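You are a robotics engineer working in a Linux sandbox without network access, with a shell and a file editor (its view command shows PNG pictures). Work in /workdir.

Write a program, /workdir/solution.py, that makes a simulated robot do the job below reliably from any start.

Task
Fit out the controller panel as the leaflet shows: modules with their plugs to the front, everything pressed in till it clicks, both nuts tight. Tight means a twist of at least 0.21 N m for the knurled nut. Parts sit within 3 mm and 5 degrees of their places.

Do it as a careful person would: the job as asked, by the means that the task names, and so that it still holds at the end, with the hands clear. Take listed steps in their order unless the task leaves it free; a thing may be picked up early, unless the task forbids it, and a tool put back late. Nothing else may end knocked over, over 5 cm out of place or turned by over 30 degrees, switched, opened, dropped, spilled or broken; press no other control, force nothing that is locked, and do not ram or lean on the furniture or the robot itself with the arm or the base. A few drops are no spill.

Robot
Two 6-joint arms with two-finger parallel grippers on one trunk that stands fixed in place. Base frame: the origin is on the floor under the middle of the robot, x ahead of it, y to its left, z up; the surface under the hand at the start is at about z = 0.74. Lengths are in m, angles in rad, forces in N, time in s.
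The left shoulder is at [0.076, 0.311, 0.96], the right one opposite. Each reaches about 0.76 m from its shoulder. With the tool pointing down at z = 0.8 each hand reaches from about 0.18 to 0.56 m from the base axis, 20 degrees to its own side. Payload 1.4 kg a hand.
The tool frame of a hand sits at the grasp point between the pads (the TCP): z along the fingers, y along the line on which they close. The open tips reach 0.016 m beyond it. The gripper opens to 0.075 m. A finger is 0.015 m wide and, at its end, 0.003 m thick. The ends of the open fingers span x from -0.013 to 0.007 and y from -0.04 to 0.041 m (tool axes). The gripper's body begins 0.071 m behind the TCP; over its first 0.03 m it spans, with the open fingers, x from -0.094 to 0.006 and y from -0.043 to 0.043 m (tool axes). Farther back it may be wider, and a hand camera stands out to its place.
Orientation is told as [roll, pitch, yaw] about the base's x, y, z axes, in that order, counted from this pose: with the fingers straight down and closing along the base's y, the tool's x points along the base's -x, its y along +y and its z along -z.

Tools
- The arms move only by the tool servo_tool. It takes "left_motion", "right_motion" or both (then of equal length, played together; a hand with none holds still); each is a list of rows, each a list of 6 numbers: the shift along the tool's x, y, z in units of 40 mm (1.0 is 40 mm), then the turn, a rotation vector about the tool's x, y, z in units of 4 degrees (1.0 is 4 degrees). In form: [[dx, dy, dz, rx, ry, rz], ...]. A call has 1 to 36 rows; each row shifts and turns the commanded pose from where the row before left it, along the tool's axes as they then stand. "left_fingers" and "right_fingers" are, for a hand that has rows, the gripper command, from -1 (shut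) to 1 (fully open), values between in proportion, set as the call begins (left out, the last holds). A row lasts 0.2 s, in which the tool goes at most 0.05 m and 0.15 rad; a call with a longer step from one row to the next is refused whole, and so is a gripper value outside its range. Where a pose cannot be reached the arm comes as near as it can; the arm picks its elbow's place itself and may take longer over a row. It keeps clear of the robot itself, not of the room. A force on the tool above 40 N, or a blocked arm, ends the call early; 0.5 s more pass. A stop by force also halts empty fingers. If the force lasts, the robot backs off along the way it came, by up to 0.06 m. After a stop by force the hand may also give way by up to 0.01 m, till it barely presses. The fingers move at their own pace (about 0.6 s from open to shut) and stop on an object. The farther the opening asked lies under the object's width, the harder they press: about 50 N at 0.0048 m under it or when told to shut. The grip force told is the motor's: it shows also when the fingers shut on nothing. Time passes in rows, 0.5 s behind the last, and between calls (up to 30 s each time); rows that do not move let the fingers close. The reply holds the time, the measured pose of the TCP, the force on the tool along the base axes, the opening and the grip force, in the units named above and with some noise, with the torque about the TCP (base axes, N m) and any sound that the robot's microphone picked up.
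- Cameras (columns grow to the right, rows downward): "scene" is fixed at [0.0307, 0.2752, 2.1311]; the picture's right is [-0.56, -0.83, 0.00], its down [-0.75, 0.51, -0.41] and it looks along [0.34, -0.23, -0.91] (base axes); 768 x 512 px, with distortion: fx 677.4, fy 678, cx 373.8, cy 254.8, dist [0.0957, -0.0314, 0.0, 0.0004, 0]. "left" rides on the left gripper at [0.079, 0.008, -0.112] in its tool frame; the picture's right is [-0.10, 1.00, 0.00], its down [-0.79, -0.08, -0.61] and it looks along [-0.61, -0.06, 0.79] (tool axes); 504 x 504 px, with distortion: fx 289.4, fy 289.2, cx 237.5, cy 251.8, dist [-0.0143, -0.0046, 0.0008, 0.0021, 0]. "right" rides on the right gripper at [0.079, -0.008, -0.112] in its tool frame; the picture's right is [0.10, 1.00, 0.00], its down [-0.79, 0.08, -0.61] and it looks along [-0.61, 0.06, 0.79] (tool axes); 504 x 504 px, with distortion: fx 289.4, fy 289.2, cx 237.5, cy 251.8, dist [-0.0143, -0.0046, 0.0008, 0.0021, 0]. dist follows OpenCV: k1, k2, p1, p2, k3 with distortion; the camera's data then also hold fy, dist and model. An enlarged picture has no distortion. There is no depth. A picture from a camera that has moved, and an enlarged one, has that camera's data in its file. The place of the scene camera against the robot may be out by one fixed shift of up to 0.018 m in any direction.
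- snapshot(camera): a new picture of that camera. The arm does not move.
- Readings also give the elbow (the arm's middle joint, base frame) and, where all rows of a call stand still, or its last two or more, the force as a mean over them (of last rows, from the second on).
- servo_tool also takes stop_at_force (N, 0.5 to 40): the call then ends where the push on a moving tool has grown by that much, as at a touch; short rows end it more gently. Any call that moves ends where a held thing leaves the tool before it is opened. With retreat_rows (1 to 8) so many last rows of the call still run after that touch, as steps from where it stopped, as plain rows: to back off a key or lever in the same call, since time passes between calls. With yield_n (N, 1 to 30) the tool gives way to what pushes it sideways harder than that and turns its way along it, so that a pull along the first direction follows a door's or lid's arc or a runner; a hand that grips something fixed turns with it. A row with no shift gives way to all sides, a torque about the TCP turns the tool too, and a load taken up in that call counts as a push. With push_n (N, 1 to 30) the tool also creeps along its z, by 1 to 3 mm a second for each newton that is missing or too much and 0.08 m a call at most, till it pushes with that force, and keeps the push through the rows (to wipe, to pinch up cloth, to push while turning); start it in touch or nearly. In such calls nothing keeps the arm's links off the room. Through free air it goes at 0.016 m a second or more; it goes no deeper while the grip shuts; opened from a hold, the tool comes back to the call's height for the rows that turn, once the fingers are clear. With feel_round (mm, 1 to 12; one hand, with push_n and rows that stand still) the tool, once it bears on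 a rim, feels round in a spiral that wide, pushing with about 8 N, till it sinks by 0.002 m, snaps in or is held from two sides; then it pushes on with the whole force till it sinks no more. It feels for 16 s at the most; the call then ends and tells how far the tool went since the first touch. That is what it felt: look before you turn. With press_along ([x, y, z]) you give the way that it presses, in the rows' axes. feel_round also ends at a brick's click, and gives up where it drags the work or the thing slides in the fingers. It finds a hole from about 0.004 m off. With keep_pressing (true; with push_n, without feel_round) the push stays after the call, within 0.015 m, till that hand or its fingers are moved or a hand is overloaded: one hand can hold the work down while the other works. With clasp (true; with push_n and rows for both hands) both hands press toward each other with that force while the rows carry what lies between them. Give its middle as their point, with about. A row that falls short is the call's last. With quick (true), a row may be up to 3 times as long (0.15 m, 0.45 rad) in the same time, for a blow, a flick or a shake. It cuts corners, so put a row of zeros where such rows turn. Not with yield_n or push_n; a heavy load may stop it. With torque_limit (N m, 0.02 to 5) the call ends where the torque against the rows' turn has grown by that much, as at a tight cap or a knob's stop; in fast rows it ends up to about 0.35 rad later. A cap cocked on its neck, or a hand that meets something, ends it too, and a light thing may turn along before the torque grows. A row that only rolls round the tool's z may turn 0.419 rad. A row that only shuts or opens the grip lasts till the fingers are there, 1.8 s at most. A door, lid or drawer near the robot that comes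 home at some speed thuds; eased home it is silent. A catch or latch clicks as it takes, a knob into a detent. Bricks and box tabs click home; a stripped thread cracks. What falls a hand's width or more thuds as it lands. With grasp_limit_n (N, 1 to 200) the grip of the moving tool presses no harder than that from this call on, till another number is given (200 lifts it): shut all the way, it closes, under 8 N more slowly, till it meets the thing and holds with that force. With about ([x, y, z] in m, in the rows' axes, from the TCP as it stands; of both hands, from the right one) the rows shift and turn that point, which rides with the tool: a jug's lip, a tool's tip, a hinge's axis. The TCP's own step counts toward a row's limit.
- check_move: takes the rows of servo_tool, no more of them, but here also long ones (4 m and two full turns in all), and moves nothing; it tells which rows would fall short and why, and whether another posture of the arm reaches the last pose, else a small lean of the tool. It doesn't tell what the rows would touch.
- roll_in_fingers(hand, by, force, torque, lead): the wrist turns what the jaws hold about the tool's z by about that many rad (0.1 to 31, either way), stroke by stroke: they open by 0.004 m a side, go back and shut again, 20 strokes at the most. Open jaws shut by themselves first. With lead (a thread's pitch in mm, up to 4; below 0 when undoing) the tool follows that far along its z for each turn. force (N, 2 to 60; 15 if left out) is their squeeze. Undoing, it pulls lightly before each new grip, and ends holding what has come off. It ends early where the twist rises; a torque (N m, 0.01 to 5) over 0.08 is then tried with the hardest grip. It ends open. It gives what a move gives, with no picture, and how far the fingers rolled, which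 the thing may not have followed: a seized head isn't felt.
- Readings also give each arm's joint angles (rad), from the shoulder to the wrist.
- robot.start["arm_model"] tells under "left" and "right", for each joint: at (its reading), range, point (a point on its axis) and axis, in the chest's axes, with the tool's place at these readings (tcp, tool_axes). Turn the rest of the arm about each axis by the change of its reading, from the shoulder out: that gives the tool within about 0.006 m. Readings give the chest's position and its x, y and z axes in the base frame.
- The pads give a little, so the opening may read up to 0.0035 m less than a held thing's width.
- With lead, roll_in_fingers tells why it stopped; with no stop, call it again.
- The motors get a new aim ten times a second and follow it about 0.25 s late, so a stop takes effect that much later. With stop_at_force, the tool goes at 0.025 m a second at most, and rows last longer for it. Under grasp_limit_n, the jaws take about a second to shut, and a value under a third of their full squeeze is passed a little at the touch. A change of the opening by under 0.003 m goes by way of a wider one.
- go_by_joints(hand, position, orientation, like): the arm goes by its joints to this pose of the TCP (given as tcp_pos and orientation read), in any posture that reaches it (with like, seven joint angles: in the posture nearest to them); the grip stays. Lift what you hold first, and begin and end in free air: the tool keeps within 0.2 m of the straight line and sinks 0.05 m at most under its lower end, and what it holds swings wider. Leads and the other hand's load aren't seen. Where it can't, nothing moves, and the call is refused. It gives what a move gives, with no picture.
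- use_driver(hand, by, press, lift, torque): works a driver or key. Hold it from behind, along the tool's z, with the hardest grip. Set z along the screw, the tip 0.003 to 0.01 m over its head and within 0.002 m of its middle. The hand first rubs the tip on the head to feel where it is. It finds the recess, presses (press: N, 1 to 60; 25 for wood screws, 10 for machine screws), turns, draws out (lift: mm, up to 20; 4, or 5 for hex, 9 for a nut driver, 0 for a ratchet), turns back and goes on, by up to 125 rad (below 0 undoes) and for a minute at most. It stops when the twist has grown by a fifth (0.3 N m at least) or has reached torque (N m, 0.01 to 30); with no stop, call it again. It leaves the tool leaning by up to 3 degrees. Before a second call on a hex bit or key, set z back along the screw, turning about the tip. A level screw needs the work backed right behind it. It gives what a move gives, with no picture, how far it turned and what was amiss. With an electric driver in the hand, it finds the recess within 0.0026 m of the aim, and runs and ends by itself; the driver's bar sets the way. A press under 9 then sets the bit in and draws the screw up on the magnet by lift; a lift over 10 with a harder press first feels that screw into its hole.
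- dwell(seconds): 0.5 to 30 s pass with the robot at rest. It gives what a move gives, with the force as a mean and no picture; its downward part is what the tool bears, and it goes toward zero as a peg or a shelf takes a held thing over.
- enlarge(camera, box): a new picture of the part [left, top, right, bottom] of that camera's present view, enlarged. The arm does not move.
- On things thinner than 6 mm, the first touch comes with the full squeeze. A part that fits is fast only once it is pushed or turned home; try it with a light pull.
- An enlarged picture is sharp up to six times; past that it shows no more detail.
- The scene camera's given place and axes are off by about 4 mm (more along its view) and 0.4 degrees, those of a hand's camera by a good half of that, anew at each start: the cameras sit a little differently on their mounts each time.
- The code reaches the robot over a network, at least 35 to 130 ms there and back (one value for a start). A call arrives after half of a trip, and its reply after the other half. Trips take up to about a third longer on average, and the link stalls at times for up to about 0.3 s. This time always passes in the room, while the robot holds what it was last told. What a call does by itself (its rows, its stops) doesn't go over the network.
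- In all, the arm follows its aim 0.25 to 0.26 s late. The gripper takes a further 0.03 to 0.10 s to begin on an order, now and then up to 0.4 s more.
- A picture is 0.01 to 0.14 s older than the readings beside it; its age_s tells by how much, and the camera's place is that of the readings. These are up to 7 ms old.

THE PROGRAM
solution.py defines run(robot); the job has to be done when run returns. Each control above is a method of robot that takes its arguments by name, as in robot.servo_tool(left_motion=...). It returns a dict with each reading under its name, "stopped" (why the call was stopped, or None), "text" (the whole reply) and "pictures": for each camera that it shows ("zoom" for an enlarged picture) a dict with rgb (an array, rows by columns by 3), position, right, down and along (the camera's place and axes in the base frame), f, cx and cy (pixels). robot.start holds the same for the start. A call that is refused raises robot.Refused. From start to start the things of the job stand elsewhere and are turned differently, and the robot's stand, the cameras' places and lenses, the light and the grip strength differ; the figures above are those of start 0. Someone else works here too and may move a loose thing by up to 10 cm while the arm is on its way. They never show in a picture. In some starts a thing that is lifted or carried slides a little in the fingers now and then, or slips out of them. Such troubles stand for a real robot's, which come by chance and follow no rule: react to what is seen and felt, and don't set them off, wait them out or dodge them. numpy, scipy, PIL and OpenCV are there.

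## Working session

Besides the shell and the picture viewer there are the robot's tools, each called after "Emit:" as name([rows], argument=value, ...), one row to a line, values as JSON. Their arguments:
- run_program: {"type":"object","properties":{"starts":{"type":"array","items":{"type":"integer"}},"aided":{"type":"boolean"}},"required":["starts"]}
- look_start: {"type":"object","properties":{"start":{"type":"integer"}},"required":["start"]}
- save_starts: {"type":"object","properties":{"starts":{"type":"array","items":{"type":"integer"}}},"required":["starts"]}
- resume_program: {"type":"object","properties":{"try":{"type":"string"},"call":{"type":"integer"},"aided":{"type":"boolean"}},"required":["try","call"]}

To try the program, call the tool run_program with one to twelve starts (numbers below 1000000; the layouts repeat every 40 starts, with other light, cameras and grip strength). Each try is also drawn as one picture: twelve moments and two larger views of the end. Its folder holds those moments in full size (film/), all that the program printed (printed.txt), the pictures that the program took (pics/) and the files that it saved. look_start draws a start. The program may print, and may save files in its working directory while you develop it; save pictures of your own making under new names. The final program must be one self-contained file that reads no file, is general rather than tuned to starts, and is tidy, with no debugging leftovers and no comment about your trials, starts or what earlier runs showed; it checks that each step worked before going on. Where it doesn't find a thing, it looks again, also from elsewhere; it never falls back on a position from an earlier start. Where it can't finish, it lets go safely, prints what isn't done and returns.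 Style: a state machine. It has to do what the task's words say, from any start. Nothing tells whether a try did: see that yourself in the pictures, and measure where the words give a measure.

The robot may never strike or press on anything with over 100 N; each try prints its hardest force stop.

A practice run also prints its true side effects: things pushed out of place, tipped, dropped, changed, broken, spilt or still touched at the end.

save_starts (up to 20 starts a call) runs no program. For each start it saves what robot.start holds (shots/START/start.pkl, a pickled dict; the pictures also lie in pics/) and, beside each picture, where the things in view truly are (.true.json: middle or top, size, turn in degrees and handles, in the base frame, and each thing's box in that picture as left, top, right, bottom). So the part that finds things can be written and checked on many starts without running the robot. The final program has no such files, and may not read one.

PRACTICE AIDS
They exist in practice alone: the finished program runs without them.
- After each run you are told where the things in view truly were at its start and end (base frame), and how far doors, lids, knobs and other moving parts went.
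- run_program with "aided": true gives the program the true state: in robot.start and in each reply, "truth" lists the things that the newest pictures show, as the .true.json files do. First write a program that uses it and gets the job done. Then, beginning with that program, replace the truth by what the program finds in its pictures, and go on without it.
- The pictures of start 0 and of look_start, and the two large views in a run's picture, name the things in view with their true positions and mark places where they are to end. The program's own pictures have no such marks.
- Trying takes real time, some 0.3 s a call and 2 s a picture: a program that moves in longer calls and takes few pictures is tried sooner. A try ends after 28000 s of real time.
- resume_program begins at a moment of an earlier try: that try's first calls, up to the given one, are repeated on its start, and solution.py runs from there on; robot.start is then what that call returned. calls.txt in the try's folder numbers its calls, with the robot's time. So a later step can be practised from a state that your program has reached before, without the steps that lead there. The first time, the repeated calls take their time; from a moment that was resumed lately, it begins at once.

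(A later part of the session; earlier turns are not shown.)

Emit:
run_program(starts=[30,32,34,35,36,38], aided=true)

```text
start 30: the program ran to its end; ended at 592 s after 431 calls; force stops 0; side effects: none; picture: runs/033_start30/film.png
truly, at the start (base frame, m): hold-down bar middle [0.694, -0.234, 0.75], turned -81.0 degrees; power module middle [0.556, 0.239, 0.772], turned -76.0 degrees; processor module middle [0.747, 0.282, 0.772], turned -76.0 degrees; safety module middle [0.587, 0.367, 0.772], turned -79.0 degrees; input module middle [0.664, 0.285, 0.772], turned -75.0 degrees; output module middle [0.579, 0.294, 0.772], turned -92.0 degrees; terminal plug middle [0.48, 0.363, 0.754], turned -90.0 degrees; terminal plug middle [0.48, 0.287, 0.754], turned -90.0 degrees; terminal plug middle [0.48, 0.401, 0.754], turned -90.0 degrees; terminal plug middle [0.48, 0.325, 0.754], turned -90.0 degrees; terminal plug middle [0.48, 0.249, 0.754], turned -90.0 degrees; plug-in relay middle [0.414, -0.091, 0.76], turned -108.0 degrees; plug-in relay middle [0.374, -0.182, 0.76], turned -56.0 degrees; plug-in relay middle [0.517, -0.285, 0.76], turned -55.0 degrees; plug-in relay middle [0.404, -0.28, 0.76], turned -95.0 degrees; blade fuse middle [0.565, -0.225, 0.759], turned -90.0 degrees
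truly, at the end (base frame, m): hold-down bar middle [0.694, -0.234, 0.75], turned -81.0 degrees; power module middle [0.617, 0.092, 0.779], turned -90.0 degrees; processor module middle [0.617, 0.061, 0.779], turned -90.0 degrees; safety module middle [0.617, 0.03, 0.779], turned -90.0 degrees; input module middle [0.617, -0.001, 0.779], turned -91.0 degrees; output module middle [0.617, -0.032, 0.779], turned -90.0 degrees; terminal plug middle [0.605, 0.093, 0.816], turned -91.0 degrees; terminal plug middle [0.605, 0.061, 0.816], turned -91.0 degrees; terminal plug middle [0.605, 0.031, 0.816], turned -90.0 degrees; terminal plug middle [0.604, 0.0, 0.816], turned -90.0 degrees; terminal plug middle [0.605, -0.032, 0.816], turned -90.0 degrees; plug-in relay middle [0.414, -0.091, 0.76], turned -108.0 degrees; plug-in relay middle [0.374, -0.182, 0.76], turned -56.0 degrees; plug-in relay middle [0.517, -0.285, 0.76], turned -55.0 degrees; plug-in relay middle [0.404, -0.28, 0.76], turned -95.0 degrees; blade fuse middle [0.565, -0.225, 0.759], turned -90.0 degrees
The panel is fitted out.

start 32: the program ran to its end; ended at 603 s after 432 calls; force stops 0; side effects: none; picture: runs/033_start32/film.png
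truly, at the start (base frame, m): hold-down bar middle [0.644, -0.235, 0.754], turned -86.0 degrees; power module middle [0.581, 0.241, 0.772], turned -63.0 degrees; processor module middle [0.697, 0.337, 0.772], turned -89.0 degrees; safety module middle [0.591, 0.424, 0.772], turned -98.0 degrees; input module middle [0.692, 0.235, 0.772], turned -87.0 degrees; output module middle [0.58, 0.36, 0.772], turned -109.0 degrees; terminal plug middle [0.48, 0.363, 0.754], turned -90.0 degrees; terminal plug middle [0.48, 0.287, 0.754], turned -90.0 degrees; terminal plug middle [0.48, 0.401, 0.754], turned -90.0 degrees; terminal plug middle [0.48, 0.325, 0.754], turned -90.0 degrees; terminal plug middle [0.48, 0.249, 0.754], turned -90.0 degrees; plug-in relay middle [0.371, -0.151, 0.76], turned -77.0 degrees; plug-in relay middle [0.379, -0.214, 0.76], turned -75.0 degrees; plug-in relay middle [0.454, -0.269, 0.76], turned -80.0 degrees; plug-in relay middle [0.478, -0.337, 0.76], turned -112.0 degrees; blade fuse middle [0.565, -0.225, 0.759], turned -90.0 degrees
truly, at the end (base frame, m): hold-down bar middle [0.644, -0.235, 0.754], turned -86.0 degrees; power module middle [0.617, 0.092, 0.779], turned -90.0 degrees; processor module middle [0.617, 0.061, 0.779], turned -91.0 degrees; safety module middle [0.617, 0.03, 0.779], turned -91.0 degrees; input module middle [0.617, -0.001, 0.779], turned -90.0 degrees; output module middle [0.617, -0.032, 0.779], turned -90.0 degrees; terminal plug middle [0.605, 0.092, 0.816], turned -91.0 degrees; terminal plug middle [0.605, 0.061, 0.816], turned -90.0 degrees; terminal plug middle [0.605, 0.031, 0.816], turned -90.0 degrees; terminal plug middle [0.604, -0.001, 0.816], turned -91.0 degrees; terminal plug middle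 [0.604, -0.032, 0.816], turned -90.0 degrees; plug-in relay middle [0.371, -0.151, 0.76], turned -77.0 degrees; plug-in relay middle [0.379, -0.214, 0.76], turned -75.0 degrees; plug-in relay middle [0.454, -0.269, 0.76], turned -80.0 degrees; plug-in relay middle [0.478, -0.337, 0.76], turned -112.0 degrees; blade fuse middle [0.565, -0.225, 0.759], turned -90.0 degrees
The panel is fitted out.

start 34: the program ran to its end; ended at 665 s after 453 calls; force stops 0; side effects: none; picture: runs/033_start34/film.png
truly, at the start (base frame, m): hold-down bar middle [0.662, -0.273, 0.754], turned -90.0 degrees; power module middle [0.553, 0.238, 0.772], turned -62.0 degrees; processor module middle [0.776, 0.295, 0.772], turned -75.0 degrees; safety module middle [0.655, 0.426, 0.772], turned -78.0 degrees; input module middle [0.728, 0.189, 0.772], turned -82.0 degrees; output module middle [0.652, 0.279, 0.772], turned -108.0 degrees; terminal plug middle [0.48, 0.363, 0.754], turned -90.0 degrees; terminal plug middle [0.48, 0.287, 0.754], turned -90.0 degrees; terminal plug middle [0.48, 0.401, 0.754], turned -90.0 degrees; terminal plug middle [0.48, 0.325, 0.754], turned -90.0 degrees; terminal plug middle [0.48, 0.249, 0.754], turned -90.0 degrees; plug-in relay middle [0.38, -0.102, 0.76], turned -130.0 degrees; plug-in relay middle [0.509, -0.177, 0.76], turned -75.0 degrees; plug-in relay middle [0.412, -0.189, 0.76], turned -86.0 degrees; plug-in relay middle [0.447, -0.301, 0.76], turned -57.0 degrees; blade fuse middle [0.565, -0.225, 0.759], turned -90.0 degrees
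truly, at the end (base frame, m): hold-down bar middle [0.662, -0.273, 0.754], turned -90.0 degrees; power module middle [0.617, 0.092, 0.779], turned -90.0 degrees; processor module middle [0.617, 0.061, 0.779], turned -90.0 degrees; safety module middle [0.617, 0.03, 0.779], turned -90.0 degrees; input module middle [0.617, -0.001, 0.779], turned -90.0 degrees; output module middle [0.617, -0.032, 0.779], turned -90.0 degrees; terminal plug middle [0.605, 0.092, 0.816], turned -90.0 degrees; terminal plug middle [0.605, 0.061, 0.816], turned -90.0 degrees; terminal plug middle [0.605, 0.03, 0.816], turned -90.0 degrees; terminal plug middle [0.604, -0.001, 0.817], turned -89.0 degrees; terminal plug middle [0.605, -0.032, 0.816], turned -89.0 degrees; plug-in relay middle [0.38, -0.102, 0.76], turned -130.0 degrees; plug-in relay middle [0.509, -0.177, 0.76], turned -75.0 degrees; plug-in relay middle [0.412, -0.189, 0.76], turned -86.0 degrees; plug-in relay middle [0.447, -0.301, 0.76], turned -57.0 degrees; blade fuse middle [0.565, -0.225, 0.759], turned -90.0 degrees
The panel is fitted out.

start 35: the program ran to its end; ended at 749 s after 517 calls; force stops 0; side effects: none; picture: runs/033_start35/film.png
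truly, at the start (base frame, m): hold-down bar middle [0.691, -0.2, 0.749], turned -87.0 degrees; power module middle [0.581, 0.235, 0.772], turned -62.0 degrees; processor module middle [0.756, 0.324, 0.772], turned -89.0 degrees; safety module middle [0.627, 0.37, 0.772], turned -75.0 degrees; input module middle [0.685, 0.218, 0.772], turned -114.0 degrees; output module middle [0.536, 0.316, 0.772], turned -95.0 degrees; terminal plug middle [0.48, 0.363, 0.754], turned -90.0 degrees; terminal plug middle [0.48, 0.287, 0.754], turned -90.0 degrees; terminal plug middle [0.48, 0.401, 0.754], turned -90.0 degrees; terminal plug middle [0.48, 0.325, 0.754], turned -90.0 degrees; terminal plug middle [0.48, 0.249, 0.754], turned -90.0 degrees; plug-in relay middle [0.512, -0.166, 0.76], turned -75.0 degrees; plug-in relay middle [0.434, -0.171, 0.76], turned -95.0 degrees; plug-in relay middle [0.462, -0.267, 0.76], turned -93.0 degrees; plug-in relay middle [0.38, -0.308, 0.76], turned -42.0 degrees; blade fuse middle [0.565, -0.225, 0.759], turned -90.0 degrees
truly, at the end (base frame, m): hold-down bar middle [0.691, -0.2, 0.749], turned -87.0 degrees; power module middle [0.617, 0.093, 0.779], turned -90.0 degrees; processor module middle [0.617, 0.061, 0.779], turned -90.0 degrees; safety module middle [0.617, 0.03, 0.779], turned -90.0 degrees; input module middle [0.617, -0.001, 0.779], turned -91.0 degrees; output module middle [0.617, -0.032, 0.779], turned -90.0 degrees; terminal plug middle [0.604, 0.094, 0.817], turned -91.0 degrees; terminal plug middle [0.605, 0.061, 0.816], turned -92.0 degrees; terminal plug middle [0.604, 0.03, 0.816], turned -89.0 degrees; terminal plug middle [0.604, 0.0, 0.816], turned -90.0 degrees; terminal plug middle [0.605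, -0.032, 0.816], turned -89.0 degrees; plug-in relay middle [0.512, -0.166, 0.76], turned -75.0 degrees; plug-in relay middle [0.434, -0.171, 0.76], turned -95.0 degrees; plug-in relay middle [0.462, -0.267, 0.76], turned -93.0 degrees; plug-in relay middle [0.38, -0.308, 0.76], turned -42.0 degrees; blade fuse middle [0.565, -0.225, 0.759], turned -90.0 degrees
pick: the part slipped out of the fingers
hover: the arm was held up
The panel is fitted out.

start 36: the program ran to its end; ended at 614 s after 430 calls; force stops 0; side effects: none; picture: runs/033_start36/film.png
truly, at the start (base frame, m): hold-down bar middle [0.66, -0.235, 0.754], turned -90.0 degrees; power module middle [0.559, 0.249, 0.772], turned -75.0 degrees; processor module middle [0.743, 0.334, 0.772], turned -98.0 degrees; safety module middle [0.659, 0.309, 0.772], turned -104.0 degrees; input module middle [0.744, 0.239, 0.772], turned -108.0 degrees; output module middle [0.554, 0.318, 0.772], turned -102.0 degrees; terminal plug middle [0.48, 0.363, 0.754], turned -90.0 degrees; terminal plug middle [0.48, 0.287, 0.754], turned -90.0 degrees; terminal plug middle [0.48, 0.401, 0.754], turned -90.0 degrees; terminal plug middle [0.48, 0.325, 0.754], turned -90.0 degrees; terminal plug middle [0.48, 0.249, 0.754], turned -90.0 degrees; plug-in relay middle [0.353, -0.122, 0.76], turned -89.0 degrees; plug-in relay middle [0.377, -0.179, 0.76], turned -72.0 degrees; plug-in relay middle [0.481, -0.169, 0.76], turned -62.0 degrees; plug-in relay middle [0.376, -0.305, 0.76], turned -57.0 degrees; blade fuse middle [0.565, -0.225, 0.759], turned -90.0 degrees
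truly, at the end (base frame, m): hold-down bar middle [0.66, -0.235, 0.754], turned -90.0 degrees; power module middle [0.617, 0.092, 0.779], turned -90.0 degrees; processor module middle [0.617, 0.061, 0.779], turned -90.0 degrees; safety module middle [0.617, 0.03, 0.779], turned -90.0 degrees; input module middle [0.617, -0.001, 0.779], turned -90.0 degrees; output module middle [0.617, -0.032, 0.779], turned -89.0 degrees; terminal plug middle [0.605, 0.093, 0.816], turned -91.0 degrees; terminal plug middle [0.605, 0.061, 0.816], turned -91.0 degrees; terminal plug middle [0.605, 0.031, 0.816], turned -91.0 degrees; terminal plug middle [0.605, -0.001, 0.816], turned -88.0 degrees; terminal plug middle [0.605, -0.032, 0.816], turned -90.0 degrees; plug-in relay middle [0.353, -0.122, 0.76], turned -89.0 degrees; plug-in relay middle [0.377, -0.179, 0.76], turned -72.0 degrees; plug-in relay middle [0.481, -0.169, 0.76], turned -62.0 degrees; plug-in relay middle [0.376, -0.305, 0.76], turned -57.0 degrees; blade fuse middle [0.565, -0.225, 0.759], turned -90.0 degrees
The panel is fitted out.

start 38: the program ran to its end; ended at 755 s after 496 calls; force stops 1, the hardest at 40 N; side effects: none; picture: runs/033_start38/film.png
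truly, at the start (base frame, m): hold-down bar middle [0.66, -0.235, 0.754], turned -90.0 degrees; power module middle [0.58, 0.245, 0.772], turned -98.0 degrees; processor module middle [0.746, 0.278, 0.772], turned -123.0 degrees; safety module middle [0.628, 0.369, 0.772], turned -76.0 degrees; input module middle [0.659, 0.304, 0.772], turned -80.0 degrees; output module middle [0.584, 0.304, 0.772], turned -101.0 degrees; terminal plug middle [0.48, 0.363, 0.754], turned -90.0 degrees; terminal plug middle [0.48, 0.287, 0.754], turned -90.0 degrees; terminal plug middle [0.48, 0.401, 0.754], turned -90.0 degrees; terminal plug middle [0.48, 0.325, 0.754], turned -90.0 degrees; terminal plug middle [0.48, 0.249, 0.754], turned -90.0 degrees; plug-in relay middle [0.399, -0.047, 0.76], turned -133.0 degrees; plug-in relay middle [0.411, -0.134, 0.76], turned -83.0 degrees; plug-in relay middle [0.474, -0.245, 0.76], turned -72.0 degrees; plug-in relay middle [0.542, -0.389, 0.76], turned -75.0 degrees; blade fuse middle [0.565, -0.225, 0.759], turned -90.0 degrees
truly, at the end (base frame, m): hold-down bar middle [0.66, -0.235, 0.754], turned -90.0 degrees; power module middle [0.617, 0.092, 0.779], turned -90.0 degrees; processor module middle [0.617, 0.061, 0.779], turned -90.0 degrees; safety module middle [0.617, 0.03, 0.779], turned -90.0 degrees; input module middle [0.617, -0.001, 0.779], turned -91.0 degrees; output module middle [0.617, -0.032, 0.779], turned -90.0 degrees; terminal plug middle [0.605, 0.092, 0.816], turned -90.0 degrees; terminal plug middle [0.605, 0.061, 0.816], turned -89.0 degrees; terminal plug middle [0.605, 0.031, 0.816], turned -88.0 degrees; terminal plug middle [0.603, -0.001, 0.817], turned -90.0 degrees; terminal plug middle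 [0.605, -0.032, 0.816], turned -90.0 degrees; plug-in relay middle [0.399, -0.047, 0.76], turned -133.0 degrees; plug-in relay middle [0.411, -0.134, 0.76], turned -83.0 degrees; plug-in relay middle [0.474, -0.245, 0.76], turned -72.0 degrees; plug-in relay middle [0.542, -0.389, 0.76], turned -75.0 degrees; blade fuse middle [0.565, -0.225, 0.759], turned -90.0 degrees
pick: stopped in row 1 (left hand): the force on the tool passed its limit at 40 N (the readings are from after the stop); the commanded pose is now the measured one
The panel is fitted out.
```

```bash
cd /workdir; cp final_032.py solution.py; for s in 30 32 35 38; do echo "--- $s"; awk '/== /{st=$0; sub(/.*== /,"",st)} /TRUE/{ if ($0 ~ /module[134]|plug[134]/) {l=$0; sub(/.*TRUE /,"",l); print "   " st " :: " l}} /NUDGE/{l=$0; sub(/.*NUDGE /,"",l); st="n" substr(l,1,1)} /lifted off/{st=st "-off"}' runs/033_start$s/log.txt | sed 's/\.0,/,/g; s/\.0)/)/g' | cut -c1-110; done
```

```text
--- 30
   push white module :: module1 (0, -4, 7) -89.0 7 [0.752, 0.82]
   push white module :: module1 (1, -4, 6) -90.0 7 [0.751, 0.819]
   regrip white module :: module1 (1, -3, 6) -90.0 5 [0.751, 0.819]
   push white module :: module1 (0, -1, 0) -90.0 1 [0.747, 0.812]
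   let_go white module :: module1 (0, -1, 0) -90.0 2 [0.747, 0.812]
   regrip yellow module :: module1 (0, 1, 0) -91.0 2 [0.747, 0.812]
   push blue module :: module3 (-1, -4, 5) -90.0 7 [0.75, 0.819]
   regrip blue module :: module3 (-1, -3, 5) -90.0 6 [0.75, 0.818]
   push blue module :: module3 (-2, -1, 2) -90.0 4 [0.747, 0.815]
   push blue module :: module3 (0, 0, 0) -90.0 1 [0.747, 0.812]
   let_go blue module :: module1 (0, 1, 0) -90.0 2 [0.747, 0.812]
   let_go blue module :: module3 (0, -2, 1) -90.0 3 [0.747, 0.813]
   push red module :: module4 (0, -3, 5) -90.0 5 [0.751, 0.817]
   regrip red module :: module3 (0, 0, 1) -90.0 1 [0.747, 0.812]
   push red module :: module4 (-1, -1, 1) -90.0 3 [0.747, 0.814]
   push red module :: module4 (-1, 0, 1) -90.0 1 [0.747, 0.812]
   let_go red module :: module3 (0, 2, 1) -90.0 4 [0.747, 0.813]
   let_go red module :: module4 (0, -1, 1) -90.0 2 [0.747, 0.813]
   land white plug :: module1 (0, 0, 0) -90.0 1 [0.747, 0.812]
   land white plug :: plug1 (2, 0, 5) -90.0 1 [0.81, 0.832]
   push white plug :: module1 (0, 0, 0) -90.0 0 [0.747, 0.811]
   push white plug :: plug1 (0, 0, 0) -90.0 0 [0.805, 0.827]
   let_go white plug :: module1 (0, 0, 0) -90.0 1 [0.747, 0.812]
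   let_go white plug :: plug1 (-1, 1, 0) -91.0 1 [0.805, 0.827]
   land blue plug :: module3 (0, 1, 1) -90.0 2 [0.747, 0.813]
   land blue plug :: plug3 (-1, 2, 6) -90.0 1 [0.811, 0.833]
   push blue plug :: module3 (0, 0, 0) -91.0 1 [0.747, 0.812]
   push blue plug :: plug3 (-1, 1, 0) -90.0 1 [0.805, 0.827]
   let_go blue plug :: plug3 (-1, 1, 0) -90.0 2 [0.805, 0.828]
   let_go blue plug :: plug3 (-1, 1, 0) -90.0 1 [0.805, 0.827]
   land red plug :: plug4 (-4, -5, 7) -91.0 4 [0.811, 0.835]
   land red plug :: module4 (0, -1, 1) -90.0 3 [0.747, 0.813]
   land red plug :: plug4 (-2, -3, 5) -90.0 4 [0.81, 0.833]
   push red plug :: module4 (-1, 0, 0) -90.0 1 [0.747, 0.812]
   push red plug :: plug4 (-2, -1, 1) -90.0 4 [0.805, 0.829]
   let_go red plug :: plug4 (-1, -1, 1) -90.0 3 [0.805, 0.829]
   choose red plug :: plug4 (-1, -1, 1) -90.0 3 [0.805, 0.828]
   na :: module4 (0, 0, 0) -90.0 0 [0.747, 0.811]
   na :: plug4 (0, 0, 0) -90.0 0 [0.805, 0.827]
   ne-off :: module1 (0, 0, 0) -90.0 1 [0.747, 0.811]
   ne-off :: plug1 (0, 1, 0) -91.0 1 [0.805, 0.827]
   nf :: module1 (0, 0, 0) -90.0 0 [0.747, 0.811]
   nf :: plug1 (0, 0, 0) -91.0 0 [0.805, 0.827]
--- 32
   land white module :: module1 (0, -3, 7) -90.0 5 [0.753, 0.819]
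   push white module :: module1 (0, -3, 5) -90.0 5 [0.751, 0.817]
   regrip white module :: module1 (0, -4, 5) -90.0 6 [0.751, 0.818]
   regrip white module :: module1 (0, -3, 6) -90.0 4 [0.752, 0.818]
   push white module :: module1 (0, -1, 0) -91.0 1 [0.747, 0.811]
   let_go white module :: module1 (0, 0, 0) -91.0 1 [0.747, 0.811]
   let_go white module :: module1 (0, -1, 0) -91.0 2 [0.747, 0.812]
   regrip yellow module :: module1 (0, 0, 0) -91.0 1 [0.747, 0.812]
   let_go yellow module :: module1 (0, 2, 1) -90.0 4 [0.747, 0.813]
   push blue module :: module3 (0, -3, 5) -90.0 5 [0.751, 0.818]
   regrip blue module :: module3 (0, -4, 5) -90.0 7 [0.751, 0.818]
   regrip blue module :: module3 (0, -4, 5) -90.0 6 [0.751, 0.818]
   regrip blue module :: module3 (0, -3, 5) -90.0 4 [0.751, 0.817]
   push blue module :: module3 (0, -1, 0) -90.0 1 [0.747, 0.811]
   let_go blue module :: module3 (0, -1, 0) -90.0 1 [0.747, 0.812]
   push red module :: module4 (0, -4, 6) -90.0 7 [0.751, 0.819]
   regrip red module :: module3 (0, 0, 0) -90.0 1 [0.747, 0.812]
   regrip red module :: module4 (0, -5, 6) -90.0 8 [0.751, 0.819]
   push red module :: module4 (-1, -1, 1) -90.0 1 [0.747, 0.812]
   push red module :: module4 (-1, 0, 1) -90.0 1 [0.747, 0.812]
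   let_go red module :: module3 (0, 1, 1) -90.0 3 [0.747, 0.812]
   let_go red module :: module4 (0, -2, 1) -90.0 3 [0.747, 0.813]
   push grey plug :: module1 (0, 1, 1) -90.0 3 [0.747, 0.813]
   land white plug :: module1 (0, 1, 1) -90.0 2 [0.747, 0.812]
   land white plug :: plug1 (3, -1, 7) -91.0 1 [0.812, 0.834]
   land white plug :: module1 (0, 1, 1) -90.0 3 [0.747, 0.812]
   land white plug :: plug1 (1, 3, 5) -89.0 0 [0.81, 0.832]
   push white plug :: module1 (0, 0, 0) -91.0 1 [0.747, 0.811]
   push white plug :: plug1 (0, 1, 0) -90.0 1 [0.805, 0.827]
   let_go white plug :: plug1 (0, 1, 0) -90.0 0 [0.805, 0.827]
   let_go white plug :: plug1 (0, 1, 0) -90.0 1 [0.805, 0.827]
   land yellow plug :: module1 (0, 0, 0) -90.0 1 [0.747, 0.811]
   land blue plug :: module3 (0, 1, 1) -90.0 2 [0.747, 0.812]
   land blue plug :: plug3 (1, 2, 6) -91.0 1 [0.81, 0.833]
   push blue plug :: module3 (0, 0, 0) -90.0 0 [0.747, 0.811]
   push blue plug :: plug3 (-1, 0, 0) -91.0 1 [0.805, 0.828]
   land red plug :: module4 (0, -1, 1) -91.0 2 [0.747, 0.813]
   land red plug :: plug4 (-2, -2, 5) -90.0 1 [0.81, 0.832]
   push red plug :: module4 (-1, 0, 0) -90.0 1 [0.747, 0.812]
   push red plug :: plug4 (-1, 0, 0) -90.0 1 [0.805, 0.827]
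   let_go red plug :: module4 (0, 0, 0) -90.0 1 [0.747, 0.812]
   let_go red plug :: module4 (0, 0, 0) -90.0 0 [0.747, 0.811]
   let_go red plug :: module4 (0, 0, 0) -90.0 0 [0.747, 0.812]
   choose red plug :: module4 (0, 0, 0) -90.0 1 [0.747, 0.812]
   na :: module4 (0, 0, 0) -90.0 0 [0.747, 0.811]
   na :: plug4 (-1, 0, 0) -90.0 0 [0.805, 0.827]
   nb :: plug4 (0, 0, 0) -90.0 0 [0.805, 0.827]
   nb-off :: plug4 (-1, 0, 0) -90.0 0 [0.805, 0.827]
   nd :: plug4 (0, 0, 0) -90.0 0 [0.805, 0.827]
   nd-off :: plug4 (-1, 0, 0) -90.0 0 [0.805, 0.827]
   nf :: module1 (0, 0, 0) -91.0 0 [0.747, 0.811]
   nf :: plug1 (0, 0, 0) -90.0 0 [0.805, 0.827]
--- 35
   push white module :: module1 (1, -3, 7) -90.0 6 [0.752, 0.821]
   push white module :: module1 (1, -3, 5) -90.0 6 [0.75, 0.819]
   regrip white module :: module1 (1, -3, 5) -90.0 7 [0.75, 0.819]
   regrip white module :: module1 (1, -4, 5) -90.0 7 [0.749, 0.819]
   push white module :: module1 (0, 0, 0) -91.0 1 [0.747, 0.812]
   let_go white module :: module1 (0, 0, 0) -90.0 1 [0.747, 0.812]
   let_go white module :: module1 (0, -1, 1) -90.0 2 [0.747, 0.812]
   regrip yellow module :: module1 (0, 1, 0) -91.0 1 [0.747, 0.812]
   let_go yellow module :: module1 (0, 1, 1) -90.0 3 [0.747, 0.812]
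   land blue module :: module3 (0, -3, 7) -90.0 5 [0.753, 0.82]
   land blue module :: module3 (0, -3, 7) -90.0 5 [0.753, 0.819]
   push blue module :: module3 (0, -3, 5) -90.0 5 [0.75, 0.817]
   push blue module :: module3 (0, -2, 5) -90.0 5 [0.75, 0.817]
   regrip blue module :: module3 (0, -3, 5) -90.0 5 [0.75, 0.817]
   regrip blue module :: module3 (0, -3, 5) -90.0 6 [0.75, 0.817]
   regrip blue module :: module3 (0, -2, 5) -90.0 4 [0.751, 0.817]
   push blue module :: module3 (0, -1, 1) -91.0 1 [0.747, 0.812]
   let_go blue module :: module3 (0, -1, 1) -90.0 2 [0.747, 0.813]
   hover red module :: module3 (0, -1, 1) -90.0 2 [0.747, 0.812]
   land red module :: module4 (0, -3, 5) -90.0 6 [0.751, 0.818]
   push red module :: module4 (0, -3, 5) -90.0 6 [0.75, 0.818]
   regrip red module :: module3 (0, 0, 0) -90.0 1 [0.747, 0.811]
   push red module :: module4 (-1, 0, 2) -91.0 3 [0.747, 0.814]
   push red module :: module4 (-1, 0, 1) -91.0 2 [0.747, 0.813]
   let_go red module :: module3 (0, 1, 1) -90.0 2 [0.747, 0.812]
   let_go red module :: module4 (-1, -2, 1) -90.0 3 [0.747, 0.814]
   land white plug :: plug1 (4, 2, 7) -91.0 1 [0.811, 0.834]
   land white plug :: module1 (0, 1, 1) -90.0 2 [0.747, 0.812]
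   land white plug :: plug1 (3, 3, 7) -91.0 1 [0.811, 0.834]
   push white plug :: module1 (0, 0, 0) -90.0 0 [0.747, 0.811]
   push white plug :: plug1 (3, 1, 6) -91.0 0 [0.811, 0.833]
   push white plug :: plug1 (5, 1, 6) -91.0 1 [0.811, 0.833]
   land white plug :: plug1 (0, 0, 5) -91.0 1 [0.809, 0.832]
   push white plug :: plug1 (0, 0, 0) -91.0 1 [0.805, 0.827]
   let_go white plug :: plug1 (0, 0, 0) -91.0 0 [0.805, 0.827]
   land blue plug :: module3 (0, 1, 0) -90.0 2 [0.747, 0.812]
   land blue plug :: plug3 (-2, 2, 5) -89.0 3 [0.81, 0.833]
   push blue plug :: module3 (0, 0, 0) -91.0 0 [0.747, 0.811]
   push blue plug :: plug3 (-1, 0, 0) -89.0 3 [0.805, 0.828]
   let_go blue plug :: plug3 (-1, 0, 0) -90.0 3 [0.805, 0.828]
   let_go blue plug :: plug3 (-1, 0, 0) -90.0 2 [0.805, 0.828]
   land red plug :: module4 (0, -1, 1) -90.0 2 [0.747, 0.813]
   land red plug :: plug4 (2, -2, 6) -89.0 2 [0.811, 0.834]
   push red plug :: module4 (0, 0, 0) -90.0 0 [0.747, 0.811]
   push red plug :: plug4 (0, 0, 0) -89.0 1 [0.805, 0.827]
   let_go red plug :: module4 (0, 0, 0) -90.0 1 [0.747, 0.811]
   let_go red plug :: plug3 (-1, 1, 0) -90.0 2 [0.805, 0.828]
   let_go red plug :: plug4 (0, -1, 0) -89.0 1 [0.805, 0.827]
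   let_go red plug :: module4 (0, 0, 0) -90.0 0 [0.747, 0.811]
   let_go red plug :: plug4 (-1, 0, 0) -90.0 1 [0.805, 0.828]
   choose red plug :: module4 (0, 0, 0) -90.0 1 [0.747, 0.811]
   choose red plug :: plug4 (-1, 0, 0) -90.0 0 [0.805, 0.827]
   na :: module4 (0, 0, 0) -90.0 0 [0.747, 0.811]
   na :: plug4 (0, 0, 0) -90.0 0 [0.805, 0.827]
   nd :: plug4 (0, 0, 0) -89.0 1 [0.805, 0.827]
   nd-off :: plug4 (0, 0, 0) -89.0 0 [0.805, 0.827]
   ne :: plug4 (0, 0, 0) -89.0 1 [0.805, 0.827]
   ne-off :: plug4 (0, 0, 0) -89.0 0 [0.805, 0.827]
   ni :: plug1 (0, 0, 0) -92.0 0 [0.805, 0.827]
--- 38
   push white module :: module1 (1, -3, 7) -89.0 6 [0.752, 0.82]
   push white module :: module1 (1, -3, 6) -90.0 6 [0.75, 0.819]
   regrip white module :: module1 (1, -4, 6) -90.0 6 [0.75, 0.819]
   regrip white module :: module1 (1, -3, 6) -90.0 6 [0.75, 0.819]
   push white module :: module1 (-1, 0, 2) -90.0 1 [0.748, 0.813]
   push white module :: module1 (-1, 0, 1) -90.0 1 [0.748, 0.813]
   let_go white module :: module1 (0, -2, 1) -90.0 3 [0.747, 0.813]
   hover yellow module :: module1 (0, -2, 1) -90.0 4 [0.747, 0.813]
   regrip yellow module :: module1 (0, 0, 1) -90.0 0 [0.748, 0.812]
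   let_go yellow module :: module1 (0, 0, 1) -90.0 1 [0.748, 0.812]
   let_go yellow module :: module1 (0, 2, 1) -90.0 4 [0.747, 0.813]
   push blue module :: module3 (1, -4, 5) -90.0 7 [0.75, 0.818]
   regrip blue module :: module3 (1, -4, 5) -90.0 8 [0.75, 0.819]
   regrip blue module :: module3 (1, -4, 5) -90.0 7 [0.75, 0.819]
   regrip blue module :: module3 (1, -4, 5) -90.0 8 [0.75, 0.819]
   regrip blue module :: module3 (1, -4, 5) -90.0 6 [0.75, 0.819]
   push blue module :: module3 (0, 0, 0) -90.0 0 [0.747, 0.811]
   let_go blue module :: module3 (0, -1, 0) -90.0 2 [0.747, 0.812]
   land red module :: module4 (1, -3, 6) -90.0 5 [0.751, 0.819]
   push red module :: module4 (1, -3, 5) -90.0 5 [0.751, 0.818]
   regrip red module :: module3 (0, 1, 0) -90.0 2 [0.747, 0.812]
   regrip red module :: module4 (1, -4, 5) -90.0 7 [0.75, 0.818]
   regrip red module :: module4 (1, -4, 5) -90.0 6 [0.75, 0.818]
   push red module :: module4 (-1, 0, 1) -90.0 2 [0.747, 0.813]
   let_go red module :: module3 (0, 2, 1) -90.0 4 [0.747, 0.813]
   let_go red module :: module4 (-1, -2, 1) -90.0 3 [0.747, 0.813]
   let_go red module :: module4 (-1, -1, 1) -90.0 3 [0.747, 0.814]
   push grey plug :: module1 (0, 1, 1) -90.0 3 [0.747, 0.813]
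   land grey plug :: module1 (0, 1, 1) -90.0 2 [0.747, 0.812]
   land white plug :: plug1 (2, 1, 6) -90.0 0 [0.811, 0.833]
   land white plug :: module1 (0, 0, 1) -90.0 2 [0.747, 0.812]
   land white plug :: plug1 (2, 1, 6) -89.0 0 [0.811, 0.833]
   push white plug :: module1 (0, 0, 0) -90.0 0 [0.747, 0.811]
   push white plug :: plug1 (0, 0, 0) -89.0 1 [0.805, 0.827]
   let_go white plug :: plug1 (0, 0, 0) -89.0 0 [0.805, 0.827]
   let_go yellow plug :: plug1 (0, 0, 0) -89.0 1 [0.805, 0.827]
   land blue plug :: plug3 (-5, 3, 7) -90.0 5 [0.811, 0.835]
   land blue plug :: module3 (0, 1, 1) -90.0 4 [0.747, 0.813]
   land blue plug :: plug3 (-5, 3, 7) -90.0 5 [0.811, 0.836]
   land blue plug :: module3 (0, 1, 1) -90.0 3 [0.747, 0.813]
   land blue plug :: plug3 (-4, 3, 7) -89.0 5 [0.811, 0.835]
   push blue plug :: module3 (0, 0, 0) -91.0 0 [0.747, 0.812]
   push blue plug :: plug3 (-4, 1, 7) -89.0 5 [0.811, 0.835]
   push blue plug :: module3 (0, 0, 0) -91.0 1 [0.747, 0.812]
   push blue plug :: plug3 (-2, 0, 1) -89.0 5 [0.805, 0.829]
   let_go blue plug :: plug3 (-2, 0, 1) -90.0 5 [0.805, 0.829]
   let_go blue plug :: plug3 (-2, 0, 1) -90.0 4 [0.805, 0.829]
   land red plug :: plug4 (-1, 3, 7) -90.0 4 [0.811, 0.835]
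   push red plug :: module4 (-1, 0, 1) -90.0 2 [0.747, 0.813]
   push red plug :: plug4 (-1, 5, 7) -89.0 4 [0.811, 0.834]
   push red plug :: module4 (0, 0, 0) -90.0 0 [0.747, 0.811]
   push red plug :: plug4 (2, 4, 6) -89.0 5 [0.81, 0.834]
   land red plug :: plug4 (-4, -1, 6) -90.0 5 [0.81, 0.835]
   land red plug :: plug4 (-1, 0, 4) -90.0 5 [0.808, 0.832]
   push red plug :: plug4 (-1, 0, 1) -90.0 5 [0.805, 0.829]
   let_go red plug :: plug4 (-1, 0, 1) -90.0 4 [0.805, 0.829]
   choose red plug :: plug4 (-1, 0, 1) -90.0 3 [0.805, 0.829]
   na :: plug4 (0, 0, 0) -90.0 0 [0.805, 0.827]
   nd :: plug4 (0, 0, 0) -90.0 1 [0.805, 0.827]
   nd-off :: plug4 (0, 0, 0) -90.0 0 [0.805, 0.827]
   nd-off :: plug4 (0, 0, 0) -90.0 1 [0.805, 0.827]
   nd-off :: plug4 (0, 0, 0) -90.0 0 [0.805, 0.827]
   ne-off :: plug1 (0, 0, 0) -89.0 0 [0.805, 0.827]
```

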